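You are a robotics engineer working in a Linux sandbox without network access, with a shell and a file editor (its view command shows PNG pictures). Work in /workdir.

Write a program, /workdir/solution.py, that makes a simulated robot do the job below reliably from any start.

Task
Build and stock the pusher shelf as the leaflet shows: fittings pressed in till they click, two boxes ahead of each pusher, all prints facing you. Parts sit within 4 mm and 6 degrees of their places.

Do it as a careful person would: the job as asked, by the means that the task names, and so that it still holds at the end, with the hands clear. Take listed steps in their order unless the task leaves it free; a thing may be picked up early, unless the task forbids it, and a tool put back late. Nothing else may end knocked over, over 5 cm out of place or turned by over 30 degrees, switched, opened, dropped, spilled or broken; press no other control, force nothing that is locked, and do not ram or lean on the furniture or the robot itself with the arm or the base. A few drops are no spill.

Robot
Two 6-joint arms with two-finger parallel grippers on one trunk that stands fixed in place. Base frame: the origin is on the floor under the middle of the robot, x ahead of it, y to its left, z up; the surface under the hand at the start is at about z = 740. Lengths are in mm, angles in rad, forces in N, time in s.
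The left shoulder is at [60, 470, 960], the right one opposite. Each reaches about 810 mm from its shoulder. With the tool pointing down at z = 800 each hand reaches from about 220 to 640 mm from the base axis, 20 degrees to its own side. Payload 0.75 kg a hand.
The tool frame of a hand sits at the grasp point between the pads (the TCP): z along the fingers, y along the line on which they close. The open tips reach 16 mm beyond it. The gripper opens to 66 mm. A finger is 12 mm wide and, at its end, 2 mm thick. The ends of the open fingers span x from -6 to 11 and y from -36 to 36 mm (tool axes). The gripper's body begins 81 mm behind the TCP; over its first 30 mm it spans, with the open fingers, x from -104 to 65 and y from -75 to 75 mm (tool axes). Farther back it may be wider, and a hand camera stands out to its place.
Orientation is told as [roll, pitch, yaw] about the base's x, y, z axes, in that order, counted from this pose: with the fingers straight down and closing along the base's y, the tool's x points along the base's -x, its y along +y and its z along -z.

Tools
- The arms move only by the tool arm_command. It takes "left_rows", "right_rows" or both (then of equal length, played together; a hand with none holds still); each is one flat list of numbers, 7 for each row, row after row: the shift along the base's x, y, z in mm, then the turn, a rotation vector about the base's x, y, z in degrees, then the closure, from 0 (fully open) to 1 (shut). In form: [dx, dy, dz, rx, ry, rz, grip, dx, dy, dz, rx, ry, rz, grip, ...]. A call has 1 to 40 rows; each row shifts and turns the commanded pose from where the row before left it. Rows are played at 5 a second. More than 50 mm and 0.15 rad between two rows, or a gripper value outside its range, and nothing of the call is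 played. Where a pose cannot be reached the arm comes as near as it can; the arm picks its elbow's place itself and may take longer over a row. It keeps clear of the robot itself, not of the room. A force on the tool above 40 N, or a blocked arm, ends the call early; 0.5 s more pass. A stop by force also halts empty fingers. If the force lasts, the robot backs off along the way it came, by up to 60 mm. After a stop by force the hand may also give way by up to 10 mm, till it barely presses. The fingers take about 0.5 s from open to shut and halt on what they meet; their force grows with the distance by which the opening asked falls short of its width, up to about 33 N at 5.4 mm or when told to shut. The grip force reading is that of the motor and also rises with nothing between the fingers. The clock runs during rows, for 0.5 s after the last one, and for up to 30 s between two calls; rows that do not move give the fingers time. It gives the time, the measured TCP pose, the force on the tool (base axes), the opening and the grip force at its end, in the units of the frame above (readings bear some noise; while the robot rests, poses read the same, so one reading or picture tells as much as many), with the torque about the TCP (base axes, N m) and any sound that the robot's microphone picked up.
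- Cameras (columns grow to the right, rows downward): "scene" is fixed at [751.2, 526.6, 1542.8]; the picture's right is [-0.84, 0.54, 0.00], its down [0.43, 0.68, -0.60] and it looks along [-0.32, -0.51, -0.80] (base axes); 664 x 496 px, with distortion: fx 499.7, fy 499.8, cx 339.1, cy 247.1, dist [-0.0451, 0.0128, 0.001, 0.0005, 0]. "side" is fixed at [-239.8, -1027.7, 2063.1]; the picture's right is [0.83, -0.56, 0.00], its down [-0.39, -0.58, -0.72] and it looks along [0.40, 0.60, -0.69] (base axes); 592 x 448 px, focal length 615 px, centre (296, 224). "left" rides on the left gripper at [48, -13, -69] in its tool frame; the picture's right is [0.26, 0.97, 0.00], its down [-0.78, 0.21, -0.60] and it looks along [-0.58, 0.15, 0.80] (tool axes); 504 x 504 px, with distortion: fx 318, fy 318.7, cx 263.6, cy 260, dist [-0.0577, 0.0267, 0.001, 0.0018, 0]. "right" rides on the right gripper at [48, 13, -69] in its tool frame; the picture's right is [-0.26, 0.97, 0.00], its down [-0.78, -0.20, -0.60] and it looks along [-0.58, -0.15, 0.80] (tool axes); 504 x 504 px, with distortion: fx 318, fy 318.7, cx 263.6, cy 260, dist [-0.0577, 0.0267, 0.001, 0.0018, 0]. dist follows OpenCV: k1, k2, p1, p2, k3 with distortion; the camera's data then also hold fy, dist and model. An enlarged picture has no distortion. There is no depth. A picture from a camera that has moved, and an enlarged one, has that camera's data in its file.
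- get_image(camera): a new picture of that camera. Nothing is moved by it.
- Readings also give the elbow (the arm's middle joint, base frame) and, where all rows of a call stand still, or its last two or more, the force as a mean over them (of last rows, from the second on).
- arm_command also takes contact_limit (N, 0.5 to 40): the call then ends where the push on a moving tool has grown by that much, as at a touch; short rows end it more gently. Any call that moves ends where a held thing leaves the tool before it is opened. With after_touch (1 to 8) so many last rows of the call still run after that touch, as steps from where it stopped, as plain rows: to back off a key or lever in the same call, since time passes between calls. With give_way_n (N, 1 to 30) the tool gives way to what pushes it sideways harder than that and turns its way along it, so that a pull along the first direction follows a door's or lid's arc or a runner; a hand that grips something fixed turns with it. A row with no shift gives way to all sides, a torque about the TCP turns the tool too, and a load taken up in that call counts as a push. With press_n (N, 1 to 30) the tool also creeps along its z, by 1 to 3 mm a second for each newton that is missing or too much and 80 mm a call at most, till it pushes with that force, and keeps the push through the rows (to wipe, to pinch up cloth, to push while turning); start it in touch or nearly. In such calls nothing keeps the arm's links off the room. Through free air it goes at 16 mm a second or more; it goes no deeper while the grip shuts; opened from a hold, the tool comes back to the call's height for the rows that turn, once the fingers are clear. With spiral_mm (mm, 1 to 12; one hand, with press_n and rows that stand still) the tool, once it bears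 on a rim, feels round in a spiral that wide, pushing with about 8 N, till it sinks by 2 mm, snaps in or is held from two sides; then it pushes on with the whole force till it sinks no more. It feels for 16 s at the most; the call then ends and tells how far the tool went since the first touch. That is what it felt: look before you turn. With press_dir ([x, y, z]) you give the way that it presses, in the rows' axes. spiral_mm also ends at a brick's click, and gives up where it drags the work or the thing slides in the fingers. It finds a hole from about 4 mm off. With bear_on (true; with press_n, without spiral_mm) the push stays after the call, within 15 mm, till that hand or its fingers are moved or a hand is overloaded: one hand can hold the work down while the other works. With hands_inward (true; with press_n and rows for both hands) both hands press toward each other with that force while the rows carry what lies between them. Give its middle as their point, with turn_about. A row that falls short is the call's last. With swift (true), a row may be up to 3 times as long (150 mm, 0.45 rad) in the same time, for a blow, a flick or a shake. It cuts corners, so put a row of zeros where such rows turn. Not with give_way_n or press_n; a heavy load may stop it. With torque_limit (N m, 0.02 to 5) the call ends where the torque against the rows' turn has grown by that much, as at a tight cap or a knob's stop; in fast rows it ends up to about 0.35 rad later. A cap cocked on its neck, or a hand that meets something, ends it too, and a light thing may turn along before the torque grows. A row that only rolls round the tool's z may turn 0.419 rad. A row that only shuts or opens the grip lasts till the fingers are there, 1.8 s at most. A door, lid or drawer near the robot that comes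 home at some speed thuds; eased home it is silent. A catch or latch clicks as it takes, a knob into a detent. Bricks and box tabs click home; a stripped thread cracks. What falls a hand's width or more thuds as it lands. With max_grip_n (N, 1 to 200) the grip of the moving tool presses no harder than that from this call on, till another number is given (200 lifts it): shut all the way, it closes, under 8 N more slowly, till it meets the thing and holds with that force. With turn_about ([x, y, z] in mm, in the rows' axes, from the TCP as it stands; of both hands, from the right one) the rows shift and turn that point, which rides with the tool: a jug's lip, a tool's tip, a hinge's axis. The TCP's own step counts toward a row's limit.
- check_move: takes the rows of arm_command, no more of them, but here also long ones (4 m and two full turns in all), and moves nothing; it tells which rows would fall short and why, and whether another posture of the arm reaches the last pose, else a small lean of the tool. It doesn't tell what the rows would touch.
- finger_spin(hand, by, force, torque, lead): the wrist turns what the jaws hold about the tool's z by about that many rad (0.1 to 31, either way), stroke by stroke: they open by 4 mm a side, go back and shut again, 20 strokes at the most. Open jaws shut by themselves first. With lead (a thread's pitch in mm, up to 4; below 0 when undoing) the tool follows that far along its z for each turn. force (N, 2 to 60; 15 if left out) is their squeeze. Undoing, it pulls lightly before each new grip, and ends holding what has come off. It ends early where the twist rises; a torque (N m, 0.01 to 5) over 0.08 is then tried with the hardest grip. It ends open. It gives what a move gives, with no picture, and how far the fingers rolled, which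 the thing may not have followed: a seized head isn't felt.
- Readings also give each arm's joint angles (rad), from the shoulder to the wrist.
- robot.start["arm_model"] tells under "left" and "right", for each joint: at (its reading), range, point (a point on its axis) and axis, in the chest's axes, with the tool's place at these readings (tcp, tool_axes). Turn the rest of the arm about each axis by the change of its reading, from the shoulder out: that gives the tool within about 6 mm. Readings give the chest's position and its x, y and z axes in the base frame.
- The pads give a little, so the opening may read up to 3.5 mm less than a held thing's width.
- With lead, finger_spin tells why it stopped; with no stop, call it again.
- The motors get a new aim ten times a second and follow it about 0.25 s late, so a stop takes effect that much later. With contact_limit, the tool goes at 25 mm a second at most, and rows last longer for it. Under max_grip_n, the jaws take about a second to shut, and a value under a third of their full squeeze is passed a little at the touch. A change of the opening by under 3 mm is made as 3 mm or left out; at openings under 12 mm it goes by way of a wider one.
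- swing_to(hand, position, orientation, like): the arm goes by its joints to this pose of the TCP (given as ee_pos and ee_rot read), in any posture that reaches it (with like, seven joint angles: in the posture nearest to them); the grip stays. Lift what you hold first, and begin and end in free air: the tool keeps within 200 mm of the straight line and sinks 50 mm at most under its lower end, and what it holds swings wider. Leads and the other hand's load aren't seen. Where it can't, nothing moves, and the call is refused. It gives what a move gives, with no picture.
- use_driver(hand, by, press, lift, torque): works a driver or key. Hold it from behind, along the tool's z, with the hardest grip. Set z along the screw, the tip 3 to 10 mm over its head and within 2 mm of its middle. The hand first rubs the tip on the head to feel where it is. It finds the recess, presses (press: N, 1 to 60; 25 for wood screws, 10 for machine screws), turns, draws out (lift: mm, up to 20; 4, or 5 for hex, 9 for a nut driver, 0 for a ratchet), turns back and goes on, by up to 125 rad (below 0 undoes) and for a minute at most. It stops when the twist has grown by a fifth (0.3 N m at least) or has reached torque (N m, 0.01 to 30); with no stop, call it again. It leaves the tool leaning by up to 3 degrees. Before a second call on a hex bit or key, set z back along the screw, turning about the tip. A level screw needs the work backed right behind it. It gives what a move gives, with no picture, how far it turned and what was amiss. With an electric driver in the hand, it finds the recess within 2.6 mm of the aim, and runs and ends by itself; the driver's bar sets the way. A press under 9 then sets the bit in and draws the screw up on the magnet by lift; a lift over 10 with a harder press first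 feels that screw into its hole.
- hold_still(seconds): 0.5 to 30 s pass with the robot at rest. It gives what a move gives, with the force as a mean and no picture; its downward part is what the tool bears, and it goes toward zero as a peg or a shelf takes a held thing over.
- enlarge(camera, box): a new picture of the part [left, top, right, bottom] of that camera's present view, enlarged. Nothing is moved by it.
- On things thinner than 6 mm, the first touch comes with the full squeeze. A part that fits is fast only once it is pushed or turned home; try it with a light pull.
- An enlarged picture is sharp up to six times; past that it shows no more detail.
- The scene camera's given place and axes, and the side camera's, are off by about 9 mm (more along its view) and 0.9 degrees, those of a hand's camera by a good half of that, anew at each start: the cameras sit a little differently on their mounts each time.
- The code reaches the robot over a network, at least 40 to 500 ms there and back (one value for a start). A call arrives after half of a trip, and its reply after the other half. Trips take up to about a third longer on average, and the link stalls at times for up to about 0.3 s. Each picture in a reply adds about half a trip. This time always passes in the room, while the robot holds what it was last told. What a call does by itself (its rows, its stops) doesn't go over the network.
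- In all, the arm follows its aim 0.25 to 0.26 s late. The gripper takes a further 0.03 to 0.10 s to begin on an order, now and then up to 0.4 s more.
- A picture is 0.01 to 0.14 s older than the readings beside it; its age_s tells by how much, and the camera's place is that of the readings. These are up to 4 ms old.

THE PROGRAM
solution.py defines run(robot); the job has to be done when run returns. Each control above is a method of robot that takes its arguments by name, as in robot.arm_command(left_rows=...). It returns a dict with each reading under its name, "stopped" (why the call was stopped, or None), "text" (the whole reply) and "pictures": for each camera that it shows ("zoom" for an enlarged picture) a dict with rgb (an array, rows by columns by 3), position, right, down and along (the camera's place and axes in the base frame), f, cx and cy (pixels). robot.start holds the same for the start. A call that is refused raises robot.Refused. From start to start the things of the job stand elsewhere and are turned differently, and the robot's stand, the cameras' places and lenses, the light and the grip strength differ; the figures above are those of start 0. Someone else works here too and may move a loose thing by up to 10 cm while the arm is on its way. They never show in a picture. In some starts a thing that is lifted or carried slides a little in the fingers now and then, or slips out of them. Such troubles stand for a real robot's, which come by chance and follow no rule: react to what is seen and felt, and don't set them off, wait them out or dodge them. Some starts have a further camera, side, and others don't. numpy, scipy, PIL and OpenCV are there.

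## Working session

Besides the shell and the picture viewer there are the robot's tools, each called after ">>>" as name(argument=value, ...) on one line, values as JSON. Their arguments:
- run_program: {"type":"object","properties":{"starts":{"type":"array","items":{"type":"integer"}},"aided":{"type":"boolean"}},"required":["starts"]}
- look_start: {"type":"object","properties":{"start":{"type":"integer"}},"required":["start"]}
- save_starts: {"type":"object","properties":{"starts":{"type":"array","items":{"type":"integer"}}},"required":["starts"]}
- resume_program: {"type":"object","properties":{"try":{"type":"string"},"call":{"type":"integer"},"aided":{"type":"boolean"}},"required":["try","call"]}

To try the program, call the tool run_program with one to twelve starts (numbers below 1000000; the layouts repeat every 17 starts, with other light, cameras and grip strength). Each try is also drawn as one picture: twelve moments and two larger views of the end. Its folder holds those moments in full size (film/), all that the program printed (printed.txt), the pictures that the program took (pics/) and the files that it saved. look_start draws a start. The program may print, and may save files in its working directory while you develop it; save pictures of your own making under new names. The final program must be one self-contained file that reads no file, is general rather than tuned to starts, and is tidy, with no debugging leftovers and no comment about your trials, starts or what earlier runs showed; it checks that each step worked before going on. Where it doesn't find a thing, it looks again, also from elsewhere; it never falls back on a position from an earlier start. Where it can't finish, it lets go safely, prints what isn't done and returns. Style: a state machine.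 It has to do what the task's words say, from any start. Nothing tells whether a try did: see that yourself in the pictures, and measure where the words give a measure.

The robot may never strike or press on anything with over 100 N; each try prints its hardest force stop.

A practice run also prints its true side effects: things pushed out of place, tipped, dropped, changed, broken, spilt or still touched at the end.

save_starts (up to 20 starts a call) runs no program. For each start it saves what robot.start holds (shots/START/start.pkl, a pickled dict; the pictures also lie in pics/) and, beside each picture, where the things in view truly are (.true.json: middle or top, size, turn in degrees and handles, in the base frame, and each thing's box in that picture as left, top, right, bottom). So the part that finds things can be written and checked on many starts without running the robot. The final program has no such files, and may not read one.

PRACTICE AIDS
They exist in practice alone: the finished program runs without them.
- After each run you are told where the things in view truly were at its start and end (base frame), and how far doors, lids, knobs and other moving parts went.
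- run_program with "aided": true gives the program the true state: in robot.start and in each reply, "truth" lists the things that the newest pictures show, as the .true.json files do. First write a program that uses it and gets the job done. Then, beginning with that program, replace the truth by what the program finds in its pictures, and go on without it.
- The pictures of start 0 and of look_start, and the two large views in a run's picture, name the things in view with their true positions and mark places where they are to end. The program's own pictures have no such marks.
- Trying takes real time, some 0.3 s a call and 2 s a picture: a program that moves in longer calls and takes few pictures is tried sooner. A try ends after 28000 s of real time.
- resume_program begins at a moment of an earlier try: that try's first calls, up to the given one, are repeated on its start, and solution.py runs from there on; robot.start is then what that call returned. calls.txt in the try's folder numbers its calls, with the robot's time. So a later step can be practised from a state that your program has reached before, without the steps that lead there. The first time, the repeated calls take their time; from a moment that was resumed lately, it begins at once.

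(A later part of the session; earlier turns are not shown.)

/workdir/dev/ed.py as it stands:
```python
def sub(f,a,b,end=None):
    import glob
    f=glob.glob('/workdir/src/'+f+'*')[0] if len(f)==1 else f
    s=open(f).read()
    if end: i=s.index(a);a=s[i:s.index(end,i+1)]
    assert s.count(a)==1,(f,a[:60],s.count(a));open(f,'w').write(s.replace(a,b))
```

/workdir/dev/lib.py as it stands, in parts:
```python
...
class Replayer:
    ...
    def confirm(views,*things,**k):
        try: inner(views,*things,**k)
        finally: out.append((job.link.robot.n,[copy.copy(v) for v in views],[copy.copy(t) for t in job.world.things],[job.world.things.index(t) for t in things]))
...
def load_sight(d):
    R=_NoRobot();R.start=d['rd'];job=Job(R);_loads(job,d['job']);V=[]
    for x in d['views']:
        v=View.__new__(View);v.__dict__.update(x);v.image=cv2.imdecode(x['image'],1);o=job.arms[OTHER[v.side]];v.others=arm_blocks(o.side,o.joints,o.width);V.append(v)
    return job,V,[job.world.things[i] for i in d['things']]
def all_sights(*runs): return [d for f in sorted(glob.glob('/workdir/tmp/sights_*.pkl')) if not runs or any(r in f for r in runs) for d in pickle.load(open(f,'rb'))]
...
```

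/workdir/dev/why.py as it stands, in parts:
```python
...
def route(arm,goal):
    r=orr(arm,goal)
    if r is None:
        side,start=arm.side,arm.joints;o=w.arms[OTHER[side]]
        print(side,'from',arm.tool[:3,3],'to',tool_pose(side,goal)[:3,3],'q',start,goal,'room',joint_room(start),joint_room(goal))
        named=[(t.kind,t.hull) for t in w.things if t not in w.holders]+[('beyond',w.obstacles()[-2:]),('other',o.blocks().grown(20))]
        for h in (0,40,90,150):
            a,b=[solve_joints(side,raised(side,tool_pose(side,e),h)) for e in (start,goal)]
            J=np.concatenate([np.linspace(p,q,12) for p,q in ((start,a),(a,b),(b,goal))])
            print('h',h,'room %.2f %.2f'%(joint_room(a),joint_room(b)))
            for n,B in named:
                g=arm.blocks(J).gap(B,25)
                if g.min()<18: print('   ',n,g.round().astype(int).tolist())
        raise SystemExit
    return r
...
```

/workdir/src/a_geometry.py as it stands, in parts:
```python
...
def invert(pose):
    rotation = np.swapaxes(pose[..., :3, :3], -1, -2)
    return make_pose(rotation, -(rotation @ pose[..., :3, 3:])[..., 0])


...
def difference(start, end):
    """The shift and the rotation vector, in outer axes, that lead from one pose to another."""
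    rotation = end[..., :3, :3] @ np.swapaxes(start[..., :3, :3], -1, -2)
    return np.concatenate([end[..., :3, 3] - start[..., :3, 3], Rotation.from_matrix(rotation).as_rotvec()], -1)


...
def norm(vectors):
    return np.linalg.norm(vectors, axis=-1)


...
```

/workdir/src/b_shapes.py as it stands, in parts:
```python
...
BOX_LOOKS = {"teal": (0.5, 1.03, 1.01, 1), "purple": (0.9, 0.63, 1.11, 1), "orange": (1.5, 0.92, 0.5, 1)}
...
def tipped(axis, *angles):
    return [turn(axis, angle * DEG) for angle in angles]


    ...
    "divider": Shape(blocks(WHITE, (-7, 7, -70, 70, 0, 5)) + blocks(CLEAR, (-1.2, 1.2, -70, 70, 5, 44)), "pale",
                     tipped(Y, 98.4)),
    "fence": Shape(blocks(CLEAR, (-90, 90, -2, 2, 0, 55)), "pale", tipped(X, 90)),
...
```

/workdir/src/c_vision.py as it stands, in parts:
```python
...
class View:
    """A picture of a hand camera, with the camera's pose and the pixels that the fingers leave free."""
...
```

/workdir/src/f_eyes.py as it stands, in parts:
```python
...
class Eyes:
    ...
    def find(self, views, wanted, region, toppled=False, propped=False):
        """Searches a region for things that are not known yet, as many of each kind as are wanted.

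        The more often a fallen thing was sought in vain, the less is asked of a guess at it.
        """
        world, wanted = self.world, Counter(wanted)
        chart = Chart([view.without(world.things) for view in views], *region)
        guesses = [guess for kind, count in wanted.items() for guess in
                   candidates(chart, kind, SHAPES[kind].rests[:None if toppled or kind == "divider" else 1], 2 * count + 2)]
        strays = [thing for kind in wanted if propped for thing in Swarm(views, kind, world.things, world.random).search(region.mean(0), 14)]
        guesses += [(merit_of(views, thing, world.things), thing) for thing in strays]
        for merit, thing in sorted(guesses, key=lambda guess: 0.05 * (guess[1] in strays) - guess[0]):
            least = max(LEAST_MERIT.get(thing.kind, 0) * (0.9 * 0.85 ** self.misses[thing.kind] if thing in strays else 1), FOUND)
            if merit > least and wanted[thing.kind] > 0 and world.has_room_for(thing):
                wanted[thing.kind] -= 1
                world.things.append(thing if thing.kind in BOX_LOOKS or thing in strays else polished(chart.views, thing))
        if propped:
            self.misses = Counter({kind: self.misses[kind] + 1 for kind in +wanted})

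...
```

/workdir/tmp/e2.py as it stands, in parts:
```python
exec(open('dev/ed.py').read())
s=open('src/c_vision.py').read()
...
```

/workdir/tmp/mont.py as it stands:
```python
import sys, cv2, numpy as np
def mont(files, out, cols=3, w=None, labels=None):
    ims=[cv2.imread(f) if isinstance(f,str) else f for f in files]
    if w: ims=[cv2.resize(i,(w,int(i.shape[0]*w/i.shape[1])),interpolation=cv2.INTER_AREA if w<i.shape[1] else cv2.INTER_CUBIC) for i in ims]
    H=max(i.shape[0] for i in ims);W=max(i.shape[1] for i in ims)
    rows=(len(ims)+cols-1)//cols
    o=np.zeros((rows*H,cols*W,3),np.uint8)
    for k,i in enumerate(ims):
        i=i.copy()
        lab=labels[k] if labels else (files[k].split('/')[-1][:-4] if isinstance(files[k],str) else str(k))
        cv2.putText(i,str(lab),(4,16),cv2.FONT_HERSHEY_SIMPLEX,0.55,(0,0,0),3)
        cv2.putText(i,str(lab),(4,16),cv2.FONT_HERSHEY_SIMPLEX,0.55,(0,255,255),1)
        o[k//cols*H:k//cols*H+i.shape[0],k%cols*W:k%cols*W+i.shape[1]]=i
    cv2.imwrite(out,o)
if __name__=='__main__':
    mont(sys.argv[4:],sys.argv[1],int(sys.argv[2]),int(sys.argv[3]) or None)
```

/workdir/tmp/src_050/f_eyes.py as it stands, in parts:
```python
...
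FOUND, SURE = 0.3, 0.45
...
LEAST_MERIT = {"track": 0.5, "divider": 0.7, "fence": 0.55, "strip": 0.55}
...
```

View /workdir/tmp/a.png

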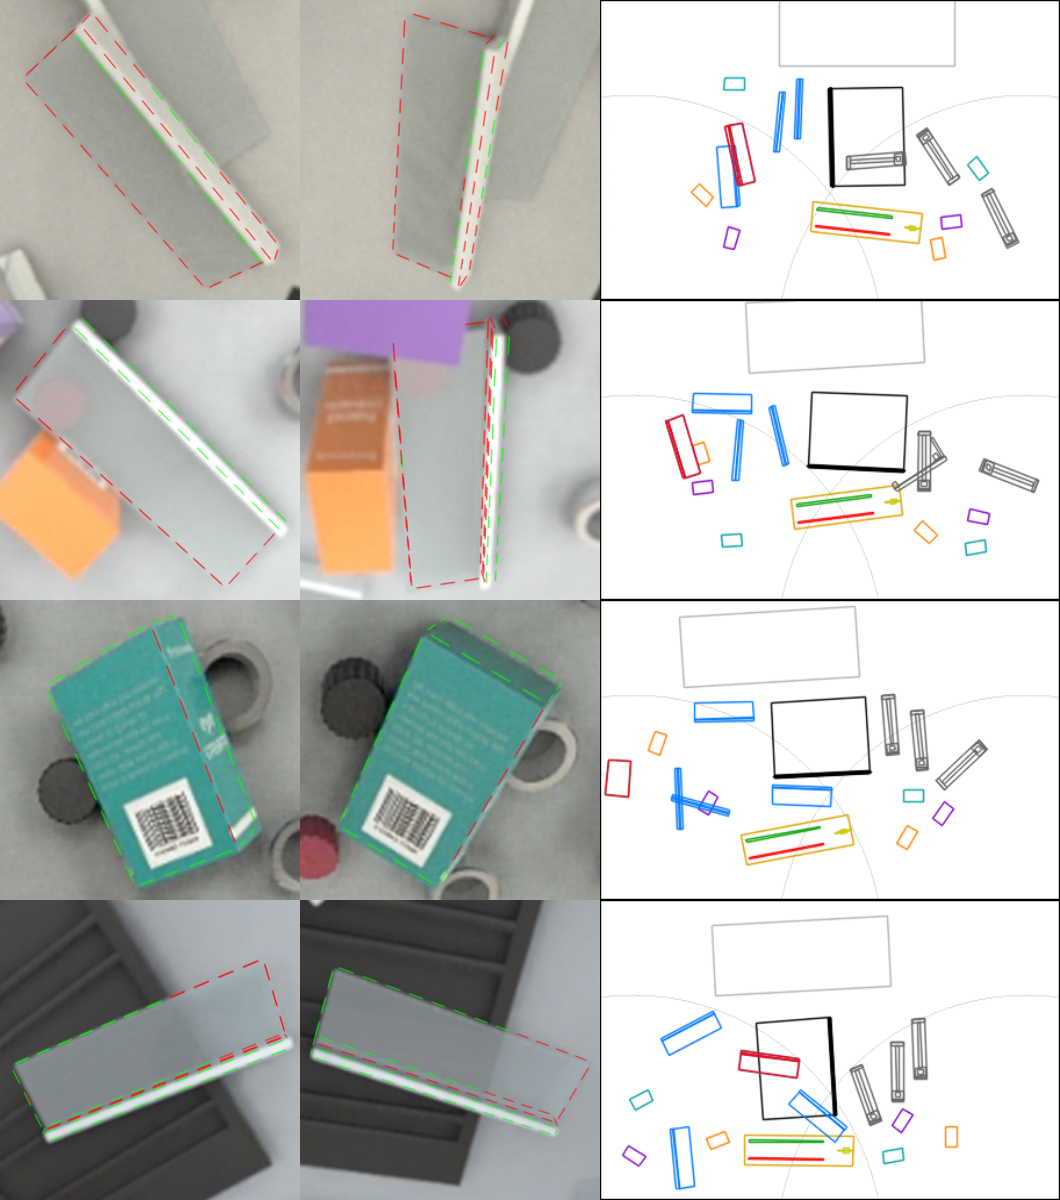

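```bash
cd /workdir; sed -n 195,534p src/c_vision.py
```

```text
        return (slope ** 2).sum(-1) / (power + cv2.GaussianBlur(power, (0, 0), 1.5) + 0.02 ** 2)

    def layer(self, level, hue=None):
        """The mean over the views, at the height of a storey, of the edges or of where a hue is."""
        if (level, hue) not in self.layers:
            points = np.dstack([self.x, self.y, np.full_like(self.x, TABLE + level * self.STOREY)])
            sums, total = 0, 0.1
            for view in self.views:
                rays = points - view.pose[:3, 3]
                weight = view.shows(points) * abs(rays[..., Z]) * 300.0 ** 2 / norm(rays) ** 3
                values = sample(hues(view.image)[hue].astype(np.float32), view.project(points)) if hue else self.edges(view.colours(points))
                sums, total = sums + weight * values, total + weight
            self.layers[level, hue] = (sums / total).astype(np.float32 if hue else np.complex64)
        return self.layers[level, hue]

    def stencil(self, thing):
        """The level edges of a thing that show from above: their middles, directions and weights."""
        found = []
        for x, y in itertools.product((-140, 140), repeat=2):
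            eye = self.Eye(shift(x, y, TABLE + 400), [900.0], lambda points: np.ones(len(points), bool))
            start, end, step = thing.outline(eye, thing.parts + TABLE_TOP)
            start, end = apply(thing.pose, start), apply(thing.pose, end)
            level = abs(unit(end - start)[:, Z]) < 0.3
            found.append(((start + end)[level] / 2, np.where(abs(unit(end - start)[level, Y]) > 0.7, 1, -1),
                          np.minimum(0.25 + norm(step[level]), 1)))
        return map(np.concatenate, zip(*found))

    def search(self, kind, rest, count):
        """The likeliest poses of a kind of thing that lies in a given way."""
        thing = Thing(kind, shift(z=TABLE) @ rest)
        points, signs, weights = self.stencil(thing)
        levels = np.round((points[:, Z] - TABLE) / self.STOREY).astype(int)
        radius = int(norm(points[:, :2]).max() / self.CELL) + 2
        yaws = np.linspace(0, 2 * np.pi, 4 * min(radius, 26), endpoint=False)
        best, best_yaw = np.zeros((2,) + self.x.shape, np.float32)
        for yaw in yaws:
            score = 0
            for level in (level for level in set(levels) if weights[levels == level].sum() > 0.06 * weights.sum()):
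                here = levels == level
                cells = np.round(apply(turn(Z, yaw), points[here]) / self.CELL).astype(int) + radius
                kernel = np.zeros((2 * radius + 1,) * 2, np.float32)
                np.add.at(kernel, (cells[:, Y], cells[:, X]), (signs * weights)[here] / weights.sum())
                aligned = (self.layer(level) * np.complex64(np.exp(-2j * yaw))).real
                score = score + cv2.filter2D(np.ascontiguousarray(aligned), -1, kernel, borderType=cv2.BORDER_CONSTANT)
            best_yaw[score > best] = yaw
            best = np.maximum(best, score)
        height, patch = (0.8 * (points[:, Z].max() - TABLE), radius - 8) if kind in BOX_LOOKS else (9, radius // 3)
        best *= np.clip(2 * cv2.blur(self.layer(round(height / self.STOREY), thing.shape.hue), (patch, patch)), 0, 1)
        rows, columns = np.nonzero((best == cv2.dilate(best, np.ones((7, 7)))) & (best > 0.04))
        return [on_table(self.x[cell], self.y[cell], best_yaw[cell]) @ rest
                for cell in sorted(zip(rows, columns), key=lambda cell: -best[cell])[:count]]


def slid(pose, values):
    """A pose shifted along the table and turned about the upright through its origin."""
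    return make_pose(turn(Z, values[2])[:3, :3] @ pose[:3, :3], pose[:3, 3] + [*values[:2], 0])


def settle(views, thing, around=(), reaches=(7, 4, 3)):
    """Slides a thing on the table, or moves a propped one freely, until it fits the views, each of which may be a little off."""
    start, cameras = thing.pose, np.array([view.pose for view in views]).reshape(-1, 4, 4)
    pivot, length, free = thing.shape.parts.poses[0], thing.shape.length, thing.is_propped
    spread = [*(4 + 4 * length), *(0.06 + 0.1 * length)] if free else [6, 6, 0.12]

    def place(values):
        own, errors = np.split(values, [len(spread)])
        thing.pose = start @ pivot @ twist(own) @ invert(pivot) if free else slid(start, own)
        for view, pose in zip(views, cameras @ shift(*errors.reshape(-1, 3).T)):
            view.pose = pose

    match = fit(views, [thing], place, spread + [0.7] * 3 * len(views), reaches, around)
    for view, pose in zip(views, cameras):
        view.pose = pose
    return match


class FingerEdges:
    """The outline of the fingers near their tips, which shows where the hand's camera sits."""

    parts, pose = NOTHING, np.eye(4)

    def __init__(self, widths):
        self.widths = widths

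    def outline(self, view, scene):
        found = []
        for side in (1, -1):
            front, back, outer, front_root, back_root = (
                np.array([[8.2, 0, 16], [-1.4, -0.1, 16], [8.2, 2, 16], [14.1, 14.2, -13], [-14.6, 3.35, -21]])
                + [0, self.widths[view] / 2, 0]) * [1, side, 1]
            for start, end, marks in ((outer, front_root, np.linspace(0.05, 1, 6)), (back_root, back, np.linspace(0, 0.95, 6)),
                                      (back, front, np.linspace(0.15, 0.85, 4))):
                points = start + marks[:, None] * (end - start)
                found.append((points[:-1], points[1:], np.full((len(marks) - 1, 3), float(side))))
        return [np.concatenate(column) for column in zip(*found)]


def moved_mount(mount, values):
    """A camera's mount shifted, and turned about the fingertips."""
    return shift(*TIP) @ twist(values) @ shift(*-TIP) @ mount


def calibrate_mount(arm, widths):
    """Finds the camera's place on the hand from views of the fingers at several widths."""
    nominal = arm.mount

    def place(values):
        arm.mount = moved_mount(nominal, values)
        for view in widths:
            view.pose, view.free[:] = arm.mount, 1

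    return fit(list(widths), [FingerEdges(widths)], place, [4, 4, 4, 0.006, 0.006, 0.006], (50, 30, 20, 10, 6, 3, 3), faint=0.05)


def calibration(arms, views, things, leeway):
    """The unknowns of a calibration: the things, the joints' offsets and what is left of the cameras' error."""
    offsets = np.array([arm.offsets for arm in arms.values()])
    mounts, starts = [arm.mount for arm in arms.values()], [thing.pose for thing in things]
    owners = np.array([list(arms).index(view.side) for view in views])
    joints = np.array([view.joints for view in views])
    spread = np.concatenate([np.tile(np.array([25, 25, 0.08]) * leeway, len(things)),
                             np.tile([0.03 * leeway] * 6 + [0.2] * 3 + [0.006] * 3, len(arms)),
                             np.tile([0.5] * 3 + [0.002] * 3, len(views))])

    def place(values):
        slides, errors, own = np.split(values, np.cumsum([3 * len(things), 12 * len(arms)]))
        for thing, start, slide in zip(things, starts, slides.reshape(-1, 3)):
            thing.pose = slid(start, slide)
        cameras = np.zeros((len(views), 4, 4))
        for k, (arm, error) in enumerate(zip(arms.values(), errors.reshape(-1, 12))):
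            arm.offsets, arm.mount = offsets[k] + error[:6], moved_mount(mounts[k], error[6:])
            cameras[owners == k] = tool_pose(arm.side, joints[owners == k] + arm.offsets) @ arm.mount
        for view, pose in zip(views, cameras @ twist(own.reshape(-1, 6))):
            view.pose = pose

    return place, spread


def sight_deck(views):
    """Where the deck seems to be in each view that shows it; the views need not be calibrated."""
    sightings = {}
    for view in (view for view in views if view.shows(np.array([[540.0, 0.0, TABLE]]))[0]):
        least = 0.55
        for pose, quarter in itertools.product(Chart([view], (330, -300), (800, 320)).search("slab", np.eye(4), 2), (0, 1)):
            start = pose @ turn(Z, quarter * np.pi / 2)
            slab = Thing("slab", start)

            def place(values):
                slab.pose = start @ twist(values)

            found = share(fit([view], [slab], place, [25, 25, 20, 0.05, 0.05, 0.05], (30, 20, 12, 8, 5, 3), faint=0.05))
            if found > least and view.shows(slab.hull.corners()[0, 1::2]).sum() > 2:
                least, sightings[view] = found, slab.pose
    return sightings


def calibrate_on_deck(arms, sightings):
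    """Calibrates the joints, given where the deck seems to be in each of several views; gives the deck."""
    poses = np.array(list(sightings.values()))
    askew = yaw_of(poses)[:, None] - yaw_of(poses)
    apart = norm(poses[:, None, :2, 3] - poses[:, :2, 3]) + 150 * abs(np.sin(askew))
    middle = apart.sum(1).argmin()
    slab = Thing("slab", on_table(*poses[middle, :2, 3], yaw_of(poses[middle])))
    corners = slab.shape.hull.corners()[0, 1::2]
    seen = {view: view.project(apply(pose @ turn(Z, np.pi * (np.cos(angle) < 0)), corners))
            for view, pose, angle, off in zip(sightings, poses, askew[middle], apart[middle]) if off < 130}
    views = list(seen)
    place, spread = calibration(arms, views, [slab], 1.0)

    def errors(values, scale):
        place(values * spread)
        misses = np.array([(view.project(apply(slab.pose, corners)) - pixels).ravel() / 2 for view, pixels in seen.items()])
        return np.concatenate([values, (misses / np.hypot(1, norm(misses) / scale)[:, None]).ravel()])

    values = np.zeros(len(spread))
    for scale in (25, 10, 5):
        values = least_squares(errors, values, args=[scale], max_nfev=6).x
    place(values * spread)
    fit(views, [slab], *calibration(arms, views, [slab], 0.7), (12, 8, 5), faint=0.05)
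    decks = [Thing("deck", slab.pose @ turn(Z, flip)) for flip in (0, np.pi)]
    return max(decks, key=lambda deck: share(settle(views, deck, reaches=(3, 3))))


def best_views(views, thing, count=4):
    """The views that show most of a thing, from nearest."""
    corners = thing.hull.corners().reshape(-1, 3)
    merit = np.array([view.shows(corners).mean() ** 2 / norm(corners.mean(0) - view.pose[:3, 3]) for view in views])
    return [views[i] for i in np.argsort(-merit)[:count] if merit[i] > 0]


def likeness(views, thing):
    """How well the light and dark of a thing, and the green tint of a clear one, agree with the views."""
    sums, tints = np.zeros(3), []
    for view in views:
        corners = view.project(thing.hull.corners().reshape(-1, 3))
        cell = max(1.0, 1.5 * view.focal[0] / norm(thing.pose[:3, 3] - view.pose[:3, 3]))
        low = np.maximum(corners.min(0) - 8 * cell, 0)
        high = np.maximum(np.minimum(corners.max(0) + 8 * cell, view.free.shape[::-1]), low + 2 * cell)
        pixels = np.dstack(np.meshgrid(*(np.arange(a, b, cell) for a, b in zip(low, high))))
        _, drawn = (thing.parts + TABLE_TOP).trace(view.pose[:3, 3], view.rays(pixels.reshape(-1, 2)))
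        seen, free = sample(view.image, pixels), sample(view.free, pixels)
        inside = np.zeros_like(free)
        cv2.fillConvexPoly(inside, cv2.convexHull(((corners - low) / cell).astype(np.int32)), 1)
        inside = cv2.dilate(inside, np.ones((7, 7))) * cv2.erode(free, np.ones((5, 5))) > 0
        drawn, seen = np.log(drawn.reshape(seen.shape)), np.log(seen + 20)
        tinted, greenness = (drawn @ [-2, 1, 1] > 0.03) & (thing.parts.looks[-1, 3] < 1), seen @ [-2, 1, 1]
        if min((inside & tinted).sum(), (inside & ~tinted).sum()) > 100:
            tints.append(np.median(greenness[inside & tinted]) - np.median(greenness[inside & ~tinted]))
        drawn, seen = (np.tanh(8 * (cv2.GaussianBlur(image, (0, 0), 0.8) - cv2.GaussianBlur(image, (0, 0), 3)))[inside]
                       for image in (drawn, seen))
        sums += [(drawn * seen).sum(), (drawn * drawn).sum(), (seen * seen).sum()]
    return sums[0] / np.sqrt((sums[1] + 5) * (sums[2] + 5)) + 8 * np.clip(tints or 0, -0.05, 0.05).mean()


def merit_of(views, thing, around=()):
    """Fits a thing to its best views, and tells how likely it is to be there."""
    views = best_views(views, thing)
    return share(settle(views, thing, around)) * (0.5 + likeness(views, thing))


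def turned_about(thing):
    """The same thing the other way round, with its main block in the same place."""
    pivot = shift(*thing.parts.poses[0, :3, 3])
    return Thing(thing.kind, pivot @ turn(Z, np.pi) @ invert(pivot) @ thing.pose)


def candidates(chart, kind, rests, count):
    """Fitted guesses at where things of a kind lie, each with its merit."""
    things = [Thing(kind, pose) for rest in rests for pose in chart.search(kind, rest, count)]
    if kind not in (*BOX_LOOKS, "stand"):
        things += [turned_about(thing) for thing in things]
    return [(merit_of(chart.views, thing), thing) for thing in things]


def polished(views, thing):
    """The best fit among the poses that a long thing is easily mistaken in."""
    rivals = [Thing(thing.kind, thing.pose @ shift(*(slide * thing.shape.length))) for slide in (0, -10, 10, -22, 22)]
    best = max(rivals, key=lambda rival: merit_of(views, rival))
    return max((best, turned_about(best)), key=lambda rival: merit_of(views, rival))


def unexplained_edges(view, things):
    """The edges in a view, at half its size, less those that the known things account for."""
    free = view.without([thing for thing in things if thing.kind == "leaflet"]).free
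    edges = Chart.edges(cv2.pyrDown(view.image).astype(np.float32)) * cv2.erode(free, np.ones((5, 5)))[::2, ::2]
    scene, known = join([thing.parts for thing in things]) + TABLE_TOP, np.zeros(edges.shape + (2,), np.float32)
    for thing in things:
        for start, end in zip(*view.project(apply(thing.pose, thing.outline(view, scene)[:2])) / 2):
            normal = -complex(*unit(end - start)) ** 2
            cv2.line(known, start.round().astype(int), end.round().astype(int), (normal.real, normal.imag), 3)
    edges *= 1 - (np.exp(1j * np.angle(edges)) * (known @ [1, -1j])).real.clip(0, 1)
    return np.dstack([edges.real, edges.imag]).astype(np.float32)


class Swarm:
    """Finds a thing that has fallen and may lie anyhow: random poses are bred till they lie on unexplained edges."""

    BROOD = 40

    def __init__(self, views, kind, known, random):
        self.views, self.kind, self.shape, self.random = views, kind, SHAPES[kind], random
        self.pivot = self.shape.parts.poses[0]
        self.hull, self.solid = self.shape.hull.at(invert(self.pivot)), join([thing.hull for thing in known])
        self.corners = self.hull.corners().reshape(-1, 3)
        self.ends = apply(invert(self.pivot), self.shape.pieces(24))
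        self.edges = [unexplained_edges(view, known) for view in views]
        self.tints = [cv2.blur(hues(view.image)[self.shape.hue].astype(np.float32), (25, 25)) for view in views]

    def rate(self, poses, blur):
        """How well the outline lies on edges, and the body on its hue, at each pose of the pivot.

        A view counts for less where it shows the thing edge on, as a single line would then pass for all.
        """
        scores = tint = 0
        for view, edges, hue in zip(self.views, self.edges, self.tints):
            field = np.pad(np.tanh((1 + blur) * cv2.GaussianBlur(edges, (0, 0), blur))[1:-1, 1:-1], ((1, 1), (1, 1), (0, 0)))
            local = invert(view.pose) @ poses
            start, end = (view.pixels((points @ local[:, :3, :3].swapaxes(1, 2) + local[:, None, :3, 3]).astype(np.float32)) for points in self.ends)
            middles, ways = (start + end) / 2, (end - start) @ [1, 1j]
            spokes = (middles - middles.mean(1, keepdims=True)) @ [1, 1j]
            breadth = np.sqrt(abs((abs(spokes) ** 2).mean(1) - abs((spokes ** 2).mean(1))))
            aligned = -(sample(field, middles / 2) @ [1, -1j] * ways ** 2 / (abs(ways) ** 2 + 16)).real
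            scores += aligned @ norm(self.ends[1] - self.ends[0]) * breadth / (breadth + 6)
            tint += sample(hue, middles).mean(1) / len(self.views)
        return scores * np.minimum(tint, 0.3 if self.shape.hue == "pale" else 0.45)

    def lifted(self, poses, heights):
        """The poses raised, where need be, till the lowest corner is at these heights over the table."""
        lowest = (poses[:, Z, :3] @ self.corners.T).min(1) + poses[:, Z, 3]
        return shift(z=np.maximum(TABLE + heights - lowest, 0)) @ poses

    def scatter(self, centre, count):
        """Random poses about a place, most of them low and nearly as on the table."""
        random = self.random
        tilts = random.normal(0, (0, 0, 0, 1, 1, 0), (count, 6)) * random.choice([0.05, 0.15, 0.3, 0.8], (count, 1))
        rests = make_pose(random.choice(self.shape.rests, count)[:, :3, :3], np.zeros((count, 3)))
        poses = on_table(*random.normal(centre, 70, (count, 2)).T, random.uniform(0, 2 * np.pi, count)) @ twist(tilts) @ rests
        return self.lifted(poses, random.choice([0, 0, 0, 0, 14, 14, 28, 50, 82], count))

    def fittest(self, poses, scores, count):
        """The best of the poses that are not deep inside other things, no two of them alike."""
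        poses = poses[np.argsort(-scores * np.clip(1.4 + self.hull.at(poses).gap(self.solid, 1) / 10, 0, 1))]
        marks = np.array([apply(pose, self.corners).ravel() for pose in poses])
        return poses[~np.tril(cdist(marks, marks, "chebyshev") < 8, -1).any(1)][:count]

    def search(self, centre, count):
        """The likeliest things near a place."""
        random, length = self.random, self.shape.length
        flips = np.array([np.eye(4)] * 12 + [turn(axis, np.pi) for axis in (X, Y, Z)] + tipped(length.argmax(), 90, -90))
        batches = (self.scatter(centre, 20000) for _ in range(8))
        poses = np.concatenate([batch[np.argsort(-self.rate(batch, 2.5))[:100]] for batch in batches])
        for blur in np.geomspace(2.5, 0.7, 12):
            parents = np.repeat(poses, self.BROOD, 0)
            steps = random.normal(0, (*(2 + 6 * length), *(0.03 + 0.15 * length)), (len(parents), 6)) * random.uniform(0, blur, (len(parents), 1))
            brood = self.lifted(parents @ twist(steps) @ random.choice(flips, len(parents)), -2)
            brood[::self.BROOD] = poses
            scores = self.rate(brood, blur).reshape(len(poses), -1)
            poses = self.fittest(brood[np.arange(0, len(brood), self.BROOD) + scores.argmax(1)], scores.max(1), int(110 * blur ** 2))
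        return [Thing(self.kind, pose @ invert(self.pivot)) for pose in poses[:count]]


def read_prints(views, box, around):
    """Turns the pose of a box so that the jar is upright on its front; tells how sure that is."""
    x, z = np.meshgrid(np.arange(-21, 22, 2.0), np.arange(3, 80, 2.0))
    prints = {-1: (abs(x) < 12) & (z > 35) & (z < 64), 1: (abs(x) < 15) & (z > 6) & (z < 34)}
    scene = join([thing.parts for thing in (box, *around)])
    poses = [box.pose @ shift(z=41) @ flip @ shift(z=-41) for flip in (np.eye(4), *(turn(k, np.pi) for k in (X, Y, Z)))]
    scores = 0.25 * np.array([pose[Z, Z] > 0.9 for pose in poses])
    for view, (k, pose), face in itertools.product(views, enumerate(poses), prints):
        points = apply(pose, np.dstack([x, np.full_like(x, 14.0 * face), z]))
        rays = (points - view.pose[:3, 3]).reshape(-1, 3)
        facing = -face * unit(rays.mean(0)) @ pose[:3, Y]
        if facing > 0.15:
            seen = view.shows(points).ravel() & ((scene + view.others).trace(view.pose[:3, 3], unit(rays))[0] > norm(rays) - 2)
            if seen.mean() > 0.6:
                whiteness = view.colours(points).min(-1).ravel()[seen]
                agreement = np.nan_to_num(np.corrcoef(whiteness, prints[face].ravel()[seen])[0, 1])
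                scores[k] += agreement * seen.mean() ** 2 * min(1.0, 700 * facing / norm(rays.mean(0)))
    box.pose = poses[scores.argmax()]
    return scores.max() - np.sort(scores)[-2]
```

```bash
cd /workdir; python3 - <<'EOF'
exec(open('dev/ed.py').read())
sub('b',"tipped(Y, 98.4)),","tipped(Y, 98.4, -98.4)),")
sub('f','SHAPES[kind].rests[:None if toppled or kind == "divider" else 1]','SHAPES[kind].rests[:2 if kind == "divider" else None if toppled else 1]')
sub('f',"""            least = max(LEAST_MERIT.get(thing.kind, 0) * (0.9 * 0.85 ** self.misses[thing.kind] if thing in strays else 1), FOUND)
            if merit > least and""","""            least = LEAST_MERIT.get(thing.kind, 0.5) * 0.9 * 0.85 ** self.misses[thing.kind] if thing in strays else LEAST_MERIT.get(thing.kind, 0)
            if merit > max(least, FOUND) and""")
EOF
export OMP_NUM_THREADS=1 OPENBLAS_NUM_THREADS=1
python3 dev/tfound.py "[13,16,42,46]" | cut -c1-400; grep -n "def sights" -B1 -A32 dev/lib.py | sed -n 1,70p; grep -n "def all_sights" -A10 dev/lib.py; ls dev tmp/sights*
```

```text
13 propped: track(z34,up[0. 0. 1.]) divider(z17,up[ 0.9 -0.  -0.5]) | track->None s32 w30 lean1 legs1 1s | divider->None s16 w44 lean28 legs1 0s
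16 propped: track(z33,up[ 0. -0.  1.]) divider(z17,up[ 0.8 -0.  -0.5]) purple(z32,up[ 0. -1.  0.]) track(z32,up[-1. -0. -0.]) flag(z48,up[-0.1  0.7  0.7]) | track->None s18 w4 lean2 legs1 1s | purple->None s31 w48 lean1 legs1 0s | track->None s17 w9 lean1 legs1 1s | divider->None s16 w44 lean33 legs1 0s | NOPLAN 0s
42 propped: divider(z26,up[-1.  -0.  -0.2]) divider(z24,up[ 1.  -0.  -0.1]) | divider->None s26 w44 lean15 legs1 1s | divider->None s30 w44 lean8 legs1 0s
46 propped: divider(z23,up[-1.  -0.  -0.1]) divider(z26,up[ 1.  -0.1 -0.2]) orange(z27,up[-0.   1.  -0.3]) strip(z13,up[0.  1.  0.1]) | orange->None s29 w48 lean17 legs1 0s | divider->None s29 w44 lean12 legs1 0s | divider->None s28 w44 lean9 legs1 0s | strip->None s-8 w36 lean38 legs1 0s
153-    ims=ims[::step];ims+=[ims[0]*0]*(-len(ims)%cols);cv2.imwrite('/workdir/'+out,np.vstack([np.hstack(ims[i:i+cols]) for i in range(0,len(ims),cols)]))
154:def sights(run,n,name):
155-    """replays a state; gives (call, views, snapshot of things) after each confirm"""
156-    job,st=job_at(run,n,name);inner=job.eyes.confirm;out=[]
157-    def confirm(views,*things,**k):
158-        try: inner(views,*things,**k)
159-        finally: out.append((job.link.robot.n,[copy.copy(v) for v in views],[copy.copy(t) for t in job.world.things],[job.world.things.index(t) for t in things]))
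160-    job.eyes.confirm=confirm
161-    try: st()
162-    except (Trouble,StopIteration) as e: print('ended',e)
163-    return out
164-def panel(S,out='tmp/a.png',size=504,plain=False):
165-    rows=[]
166-    for n,views,things,idx in S:
167-        t=things[idx[-1]];row=[]
168-        for v in views:
169-            for shown in ([[]] if plain else [])+[[t]]:
170-                im=cv2.resize(overlay(v,shown,1,[u for u in things if u is not t]),(size,size),interpolation=cv2.INTER_AREA);cv2.putText(im,str(n),(3,14),0,.5,(0,0,255),1);row.append(im)
171-        rows.append(np.hstack(row))
172-    cv2.imwrite('/workdir/'+out,np.vstack(rows))
173-class _NoRobot:
174-    start={};Refused=ZeroDivisionError
175-def load_sight(d):
176-    R=_NoRobot();R.start=d['rd'];job=Job(R);_loads(job,d['job']);V=[]
177-    for x in d['views']:
178-        v=View.__new__(View);v.__dict__.update(x);v.image=cv2.imdecode(x['image'],1);o=job.arms[OTHER[v.side]];v.others=arm_blocks(o.side,o.joints,o.width);V.append(v)
179-    return job,V,[job.world.things[i] for i in d['things']]
180-def all_sights(*runs): return [d for f in sorted(glob.glob('/workdir/tmp/sights_*.pkl')) if not runs or any(r in f for r in runs) for d in pickle.load(open(f,'rb'))]
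181-def views_between(job,C,a,b):
182-    """the plain hand views among the calls a..b, with the job's usual offsets"""
183-    V=[]
184-    for arm in job.arms.values(): arm.offsets=arm.usual_offsets
185-    for i in range(a,min(b+1,len(C))):
186-        n,kw,r=C[i];job.link.readings.update({k:v for k,v in r.items() if k not in('pictures','truth')})
180:def all_sights(*runs): return [d for f in sorted(glob.glob('/workdir/tmp/sights_*.pkl')) if not runs or any(r in f for r in runs) for d in pickle.load(open(f,'rb'))]
181-def views_between(job,C,a,b):
182-    """the plain hand views among the calls a..b, with the job's usual offsets"""
183-    V=[]
184-    for arm in job.arms.values(): arm.offsets=arm.usual_offsets
185-    for i in range(a,min(b+1,len(C))):
186-        n,kw,r=C[i];job.link.readings.update({k:v for k,v in r.items() if k not in('pictures','truth')})
187-        if n=='get_image':
188-            arm=job.arms[kw['camera']];V.append(View(r['pictures'][arm.side],arm))
189-    return V
190-def load_drop(d):
tmp/sights_045_start1.pkl
tmp/sights_045_start13.pkl
tmp/sights_045_start2.pkl
tmp/sights_045_start3.pkl
tmp/sights_045_start4.pkl
tmp/sights_045_start6.pkl
tmp/sights_045_start9.pkl
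tmp/sights_046_start17.pkl
tmp/sights_046_start19.pkl
tmp/sights_046_start26.pkl
tmp/sights_046_start27.pkl
tmp/sights_046_start31.pkl
tmp/sights_046_start32.pkl
tmp/sights_048_start51.pkl
tmp/sights_048_start52.pkl
tmp/sights_048_start54.pkl
tmp/sights_048_start55.pkl
tmp/sights_048_start56.pkl
tmp/sights_048_start58.pkl
tmp/sights_048_start59.pkl
tmp/sights_048_start62.pkl
tmp/sights_048_start63.pkl
tmp/sights_048_start65.pkl
tmp/sights_050_start67.pkl
tmp/sights_050_start68.pkl
tmp/sights_050_start69.pkl
tmp/sights_050_start73.pkl
tmp/sights_050_start77.pkl
tmp/sights_050_start81.pkl

dev:
bench.py
brief.py
chk.py
collect.py
desc.py
dry.py
ed.py
homes.py
lib.py
log.py
mkdrops.py
mksights.py
moves.py
multi.py
raw.py
slides.py
t1.py
t2.py
t3.py
t4.py
t5.py
t6.py
t7.py
t8.py
t9.py
tdrops.py
tfound.py
tplan.py
why.py
```

```bash
cd /workdir; export OMP_NUM_THREADS=1 OPENBLAS_NUM_THREADS=1; diff tmp/src_050/c_vision.py src/c_vision.py | sed -n 1,50p; cat dev/mksights.py; sed -n 1,135p src/c_vision.py
```

```text
79c79,80
<         signed = np.maximum((slope * unit(step)[:, None]).sum(-1), 0)
---
>         tint = step - step.mean(1, keepdims=True)
>         signed = np.maximum(*((slope * way[:, None]).sum(-1) for way in (unit(step), unit(tint) * (norm(tint) > 0.2)[:, None]))).clip(0)
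240,241c241,242
<         height = 0.8 * (points[:, Z].max() - TABLE) if kind in BOX_LOOKS else 9
<         best *= np.clip(2 * cv2.blur(self.layer(round(height / self.STOREY), thing.shape.hue), (radius // 3,) * 2), 0, 1)
---
>         height, patch = (0.8 * (points[:, Z].max() - TABLE), radius - 8) if kind in BOX_LOOKS else (9, radius // 3)
>         best *= np.clip(2 * cv2.blur(self.layer(round(height / self.STOREY), thing.shape.hue), (patch, patch)), 0, 1)
253c254
<     """Slides a thing on the table until it fits the views, each of which may be a little off."""
---
>     """Slides a thing on the table, or moves a propped one freely, until it fits the views, each of which may be a little off."""
254a256,257
>     pivot, length, free = thing.shape.parts.poses[0], thing.shape.length, thing.is_propped
>     spread = [*(4 + 4 * length), *(0.06 + 0.1 * length)] if free else [6, 6, 0.12]
257,258c260,262
<         thing.pose = slid(start, values[:3])
<         for view, pose in zip(views, cameras @ shift(*values[3:].reshape(-1, 3).T)):
---
>         own, errors = np.split(values, [len(spread)])
>         thing.pose = start @ pivot @ twist(own) @ invert(pivot) if free else slid(start, own)
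>         for view, pose in zip(views, cameras @ shift(*errors.reshape(-1, 3).T)):
261c265
<     match = fit(views, [thing], place, [6, 6, 0.12] + [0.7] * 3 * len(views), reaches, around)
---
>     match = fit(views, [thing], place, spread + [0.7] * 3 * len(views), reaches, around)
405c409
< def merit_of(views, thing, reaches=(7, 4, 3)):
---
> def merit_of(views, thing, around=()):
408c412
<     return share(settle(views, thing, reaches=reaches)) * (0.5 + likeness(views, thing))
---
>     return share(settle(views, thing, around)) * (0.5 + likeness(views, thing))
429a434,513
> 
> 
> def unexplained_edges(view, things):
>     """The edges in a view, at half its size, less those that the known things account for."""
>     free = view.without([thing for thing in things if thing.kind == "leaflet"]).free
>     edges = Chart.edges(cv2.pyrDown(view.image).astype(np.float32)) * cv2.erode(free, np.ones((5, 5)))[::2, ::2]
>     scene, known = join([thing.parts for thing in things]) + TABLE_TOP, np.zeros(edges.shape + (2,), np.float32)
>     for thing in things:
>         for start, end in zip(*view.project(apply(thing.pose, thing.outline(view, scene)[:2])) / 2):
>             normal = -complex(*unit(end - start)) ** 2
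>             cv2.line(known, start.round().astype(int), end.round().astype(int), (normal.real, normal.imag), 3)
>     edges *= 1 - (np.exp(1j * np.angle(edges)) * (known @ [1, -1j])).real.clip(0, 1)
exec(open('/workdir/dev/lib.py').read())
# collects every confirm() of the runs (replayed with the run's own code) into tmp/sights_RUN.pkl
for run in sys.argv[1:]:
    out=[];SS=states(run);R0=Replayer(run)
    for k,s in enumerate(SS):
        if s[1] not in('insert','fit_in','stock','reach','hand_over','set_down'): continue
        R=R0;R.n=s[0];job=Job(R);job.link.readings.update(R.readings());_loads(job,s[2]);_LOG[1]=R
        inner=job.eyes.confirm
        def confirm(views,*things,**kw):
            V=[dict(v.__dict__,image=cv2.imencode('.png',v.image.astype(np.uint8))[1],others=(v.others.poses,v.others.halves,v.others.looks)) for v in views]
            del job.eyes.confirm
            out.append(dict(run=run,n=R.n,state=s[1],job=_dumps(job),rd={k:v for k,v in job.link.readings.items() if k!='pictures'},views=V,things=[job.world.things.index(t) for t in things],kw=kw,kind=things[-1].kind))
            job.eyes.confirm=confirm
            inner(views,*things,**kw)
        job.eyes.confirm=confirm
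        try: getattr(job,s[1])()
        except (Trouble,StopIteration) as e: pass
    pickle.dump(out,open(f'/workdir/tmp/sights_{run}.pkl','wb'));print(run,len(out))


# ------------------------------------------------------------------------------------------------ vision

def sample(image, pixels):
    """An image's values at a grid of pixels."""
    return cv2.remap(image, pixels.astype(np.float32), None, cv2.INTER_LINEAR, borderMode=cv2.BORDER_REPLICATE).astype(np.float32)


class View:
    """A picture of a hand camera, with the camera's pose and the pixels that the fingers leave free."""

    FINGER_HULLS = ([(x, y, 16) for x in (-2, 8.5) for y in (0, 2)] + [(x, y, -32) for x in (-19, 18) for y in (3.5, 23)],
                    [(x, y, z) for x, z in ((18, -30), (-19, -32), (25, -38), (27, -48), (-22, -50)) for y in (4, 25)])

    def __init__(self, picture, arm):
        self.side, self.joints = arm.side, arm.joints - arm.offsets
        self.pose = arm.tool @ arm.mount
        self.image = np.ascontiguousarray(picture["rgb"], np.uint8)
        self.focal = np.array([picture["f"], picture.get("fy", picture["f"])])
        self.centre = np.array([picture["cx"], picture["cy"]])
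        self.distortion = picture.get("dist")
        hidden = np.zeros(self.image.shape[:2], np.uint8)
        for side, hull in itertools.product((1, -1), self.FINGER_HULLS):
            corners = apply(invert(arm.mount), (np.array(hull) + [0, arm.width / 2, 0]) * [1, side, 1])
            pixels = corners[:, :2] / np.maximum(corners[:, 2:], 6) * self.focal + self.centre
            cv2.fillConvexPoly(hidden, cv2.convexHull(pixels.astype(np.int32)), 1)
        self.free = np.pad(1 - cv2.dilate(hidden, np.ones((5, 5), np.uint8))[1:-1, 1:-1], 1)
        self.others = NOTHING

    def without(self, things):
        """The same view with the pixels of these things blanked out."""
        view = copy.copy(self)
        view.free = self.free.copy()
        for corners in (corners for thing in things for corners in thing.hull.grown(1.5).corners()):
            if apply(invert(self.pose), corners)[:, Z].min() > 20:
                cv2.fillConvexPoly(view.free, cv2.convexHull(self.project(corners).astype(np.int32)), 0)
        return view

    def pixels(self, points):
        """Where points of the camera's frame appear."""
        flat = points[..., :2] / np.maximum(points[..., 2:], 1.0)
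        if self.distortion is not None:
            k1, k2, p1, p2 = self.distortion[:4]
            x, y = flat[..., :1], flat[..., 1:]
            r = np.minimum(x * x + y * y, 2.0)
            flat = flat * (1 + k1 * r + k2 * r * r) + np.concatenate(
                [2 * p1 * x * y + p2 * (r + 2 * x * x), p1 * (r + 2 * y * y) + 2 * p2 * x * y], -1)
        return flat * self.focal + self.centre

    def project(self, points):
        return self.pixels(apply(invert(self.pose), points))

    def rays(self, pixels):
        """The directions in which pixels look."""
        points = np.column_stack([(pixels - self.centre) / self.focal, np.ones(len(pixels))])
        points[:, :2] += (pixels - self.pixels(points)) / self.focal
        return unit(points @ self.pose[:3, :3].T)

    def shows(self, points):
        pixels = np.round(self.project(points)).astype(int)
        inside = np.clip(pixels, 3, np.array(self.free.shape[::-1]) - 4)
        ahead = (points - self.pose[:3, 3]) @ self.pose[:3, Z] > 20
        return ahead & (inside == pixels).all(-1) & (self.free[inside[..., 1], inside[..., 0]] > 0)

    def colours(self, points):
        """The colours at a grid of points."""
        return sample(self.image, self.project(points))

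    def edges_near(self, start, end, step, reach):
        """For each piece of an outline: its normal, and the offsets and strengths of the best edges along it."""
        normal = unit((end - start)[:, ::-1] * [1, -1])
        offsets = np.arange(-int(reach) - 4, int(reach) + 5)
        along = start[:, None] + np.linspace(0.05, 0.95, 7)[:, None] * (end - start)[:, None]
        grid = (along[:, :, None] + offsets[:, None] * normal[:, None, None]).reshape(len(start), -1, 2)
        profile, free = (sample(image, grid).reshape(len(start), 7, len(offsets), -1) for image in (self.image, self.free))
        profile = profile.mean(1)
        slope = gaussian_filter1d(profile, 1.0, axis=1, order=1) / (profile.mean(2, keepdims=True) + 20)
        tint = step - step.mean(1, keepdims=True)
        signed = np.maximum(*((slope * way[:, None]).sum(-1) for way in (unit(step), unit(tint) * (norm(tint) > 0.2)[:, None]))).clip(0)
        strength = np.where(norm(step)[:, None] > 0.24, signed, norm(slope)) / np.sqrt(3)
        before, here, after = strength[:, 3:-5], strength[:, 4:-4], strength[:, 5:-3]
        clear = free.min(1)[..., 0] > 0
        peaks = np.where((here > before) & (here >= after) & clear[:, 2:-6] & clear[:, 6:-2], here, 0)
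        best = np.arange(len(start))[:, None], np.argsort(-peaks, 1)[:, :4]
        between_pixels = 0.5 * (before - after) / np.minimum(before - 2 * here + after, -1e-9)
        return normal, offsets[4:-4][best[1]] + between_pixels[best].clip(-0.5, 0.5), peaks[best]


Match = namedtuple("Match", "support extent")


def best_change(values, slopes, offsets, belief, blur, weights, reach, starts):
    """The change of the values that lays most pieces on edges, sought from several random starts.

    Each piece moves along its normal by its slopes; the edges near it lie at the offsets.
    """
    unity = np.eye(len(values))
    scatter = np.linalg.inv(unity + slopes.T @ slopes * (2 * len(values) / len(slopes) / reach ** 2))
    changes = np.random.default_rng(0).multivariate_normal(0 * values, scatter, starts) * (np.arange(starts) > 1)[:, None]
    for widths in np.geomspace(reach / np.resize([2, 7, 4], starts), reach / 7, 7):
        errors, sigma = offsets - (changes @ slopes.T)[..., None], np.maximum(widths[:, None], blur)
        shares = belief * np.exp(-0.5 * (errors / sigma[..., None]) ** 2)
        totals = shares.sum(-1) + 0.1
        merits = np.log(totals) @ weights - ((values + changes) ** 2).sum(1)
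        pull = 0.5 * weights / totals / sigma ** 2
        information = (slopes.T * (pull * (totals - 0.1))[:, None]) @ slopes + unity
        changes += np.linalg.solve(information, ((pull * (shares * errors).sum(-1)) @ slopes - values - changes)[..., None])[..., 0]
    return changes[merits.argmax()]


def fit(views, things, place, spread, reaches, around=(), faint=0.015, initial=0.0, thorough=False):
    """Fits the outlines of things to the edges in the views.

    place(values) sets the poses of things and views; spread tells how far from zero each value may be.
    A thorough fit tries many starts, and asks of an edge that it be about as strong as expected.
    The match gives, for each view and thing, the share of the outline that lies on edges, and its extent.
    """
    spread = np.array(spread, float)
    values = initial / spread
    for reach in reaches:
        place(values * spread)
        scene = join([thing.parts for thing in (*things, *around)]) + TABLE_TOP
        pairs = [(i, j, *thing.outline(view, scene + view.others)) for i, view in enumerate(views)
                 for j, thing in enumerate(things)]
        pairs = [pair for pair in pairs if len(pair[2])]
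        support, extent = np.zeros((2, len(views), len(things)))
        if not pairs:
            return Match(support, extent)

        middles = [(start + end) / 2 for _, _, start, end, _ in pairs]

        def seen_at(trial):
            place(trial * spread)
            cameras = [invert(view.pose) for view in views]
```

```bash
cd /workdir; export OMP_NUM_THREADS=1 OPENBLAS_NUM_THREADS=1; cat > dev/tchroma.py <<'EOF'
exec(open('/workdir/dev/lib.py').read())
new=View.edges_near
s=open('/workdir/tmp/src_050/c_vision.py').read();s=s[s.index('    def edges_near'):s.index('Match = ')];import textwrap;exec(textwrap.dedent(s));old=edges_near
res=[]
for run in sys.argv[1:]:
  for k,d in enumerate(all_sights(run)):
    if not(d['kind'] in (*BOX_LOOKS,'strip','flag') or k%5==0) or k%2: continue
    o=[]
    for f in(old,new):
        View.edges_near=f;job,V,T=load_sight(d);job.lost={};job.eyes.misses=Counter()
        m=job.eyes.measure;last={}
        def mm(*a,**k): r=m(*a,**k);last.update(r);return r
        job.eyes.measure=mm
        try: job.eyes.confirm(V,*T,**d['kw']);ok=1
        except Trouble: ok=0
        ref=T[0].pose if len(T)>1 else V[0].pose
        o.append((ok,invert(ref)@T[-1].pose,last.get(T[-1],0)))
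    e=difference(o[0][1],o[1][1]);res.append((d['kind'],norm(e[:3]),o[0][2],o[1][2]))
    if norm(e[:3])>1.0 or o[0][0]!=o[1][0]: print(run,d['n'],d['state'],d['kind'],o[0][0],o[1][0],'%.2f %.2f'%(o[0][2],o[1][2]),e*[1,1,1,57,57,57],flush=True)
for kind in sorted({r[0] for r in res}):
    a=np.array([r[1:] for r in res if r[0]==kind]);print(kind,len(a),'med diff %.2f share %.2f -> %.2f'%(np.median(a[:,0]),a[:,1].mean(),a[:,2].mean()))
EOF
(timeout 560 python3 dev/tchroma.py 050_start67 050_start68 050_start69 > tmp/p1.txt 2>&1 &  timeout 560 python3 dev/tchroma.py 050_start73 050_start77 050_start81 > tmp/p2.txt 2>&1; wait); cat tmp/p1.txt tmp/p2.txt | cut -c1-200
```

```text
050_start67 352 reach divider 1 1 0.75 0.60 [ 0.6 -0.2  7.3 -1.3 -0.5 -0.4]
050_start67 956 reach purple 1 1 0.47 0.67 [ 0.2 -0.4 -2.5  0.3 -0.9  1.5]
050_start67 1008 reach purple 1 1 0.46 0.68 [ 0.7  0.2  3.8 -0.  -0.2  0.7]
050_start67 1121 insert orange 1 1 0.70 0.79 [-1.  -0.4  0.1 -0.3  0.7 -0.1]
050_start67 1250 fit_in flag 1 1 0.59 0.74 [ 0.7 -0.   1.  -1.3 -4.2 -0.2]
050_start68 880 fit_in strip 1 1 0.80 0.83 [-1.4  1.1  2.6  0.3 -0.4 -0.5]
050_start68 895 reach flag 1 1 0.44 0.56 [-0.8 -1.6 -1.4  0.2 -0.2 -0.2]
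050_start69 452 hand_over divider 1 1 0.72 0.66 [ 1.3  3.3 -3.2 -0.8 -1.2 -1.7]
050_start69 690 reach teal 1 1 0.48 0.54 [-0.2  0.  -1.3  0.1  0.7 -0.9]
050_start69 702 insert teal 1 1 0.54 0.76 [-2.7 -1.   0.3 -0.7  2.   0.1]
050_start69 860 reach orange 1 1 0.78 0.88 [ 0.2 -0.8 -2.2  0.8  0.4 -0.2]
050_start69 945 fit_in strip 1 1 0.62 0.65 [-1.1 -0.1  0.5 -0.4  1.1  0.4]
050_start69 981 fit_in strip 1 1 0.66 0.79 [-1.   2.3 -1.7 -1.5  2.9  0. ]
divider 10 med diff 0.01 share 0.65 -> 0.63
fence 2 med diff 0.01 share 0.80 -> 0.80
flag 9 med diff 0.46 share 0.59 -> 0.72
orange 23 med diff 0.38 share 0.68 -> 0.79
purple 19 med diff 0.28 share 0.64 -> 0.73
strip 19 med diff 0.14 share 0.75 -> 0.77
teal 23 med diff 0.10 share 0.71 -> 0.77
track 9 med diff 0.00 share 0.73 -> 0.73
050_start73 725 reach teal 1 1 0.56 0.81 [ 0.1 -0.6 -2.4  0.9  0.4 -0.2]
050_start73 1043 hand_over strip 1 1 0.63 0.62 [ 0.8  1.4  0.5  0.  -0.1  0.4]
050_start73 1170 fit_in strip 1 1 0.74 0.75 [-1.8 -0.5  1.3  0.2  0.2  0.1]
050_start73 1206 fit_in strip 1 1 0.73 0.74 [ 5.   0.7 -1.7 -0.1 -1.4 -0.5]
050_start73 1231 fit_in strip 1 1 0.69 0.69 [ 3.7  3.8 -1.2  0.4 -1.7 -2.9]
050_start73 1288 fit_in flag 1 1 0.45 0.72 [-0.3 -0.1  2.7  2.2 -1.4  0.5]
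050_start77 707 set_down teal 1 1 0.39 0.58 [ 2.1  0.6 -0.1 -0.  -0.4  0.7]
050_start77 725 reach teal 1 1 0.40 0.44 [-1.5  0.5 -0.1  0.2  0.2 -0.3]
050_start77 905 reach teal 1 1 0.43 0.47 [-1.6  0.3 -0.3  0.2 -0.   0.1]
050_start77 929 reach teal 1 1 0.42 0.46 [-1.5  0.1 -0.5  0.3 -0.1  0.2]
050_start81 896 reach flag 1 1 0.54 0.68 [-1.2 -1.6 -2.6  0.8 -0.8 -0.4]
deck 3 med diff 0.00 share 0.75 -> 0.75
divider 9 med diff 0.00 share 0.75 -> 0.75
fence 2 med diff 0.21 share 0.72 -> 0.72
flag 6 med diff 0.53 share 0.53 -> 0.70
orange 15 med diff 0.20 share 0.69 -> 0.78
purple 14 med diff 0.14 share 0.68 -> 0.74
strip 21 med diff 0.09 share 0.78 -> 0.78
teal 28 med diff 0.23 share 0.62 -> 0.71
track 6 med diff 0.00 share 0.74 -> 0.74
```

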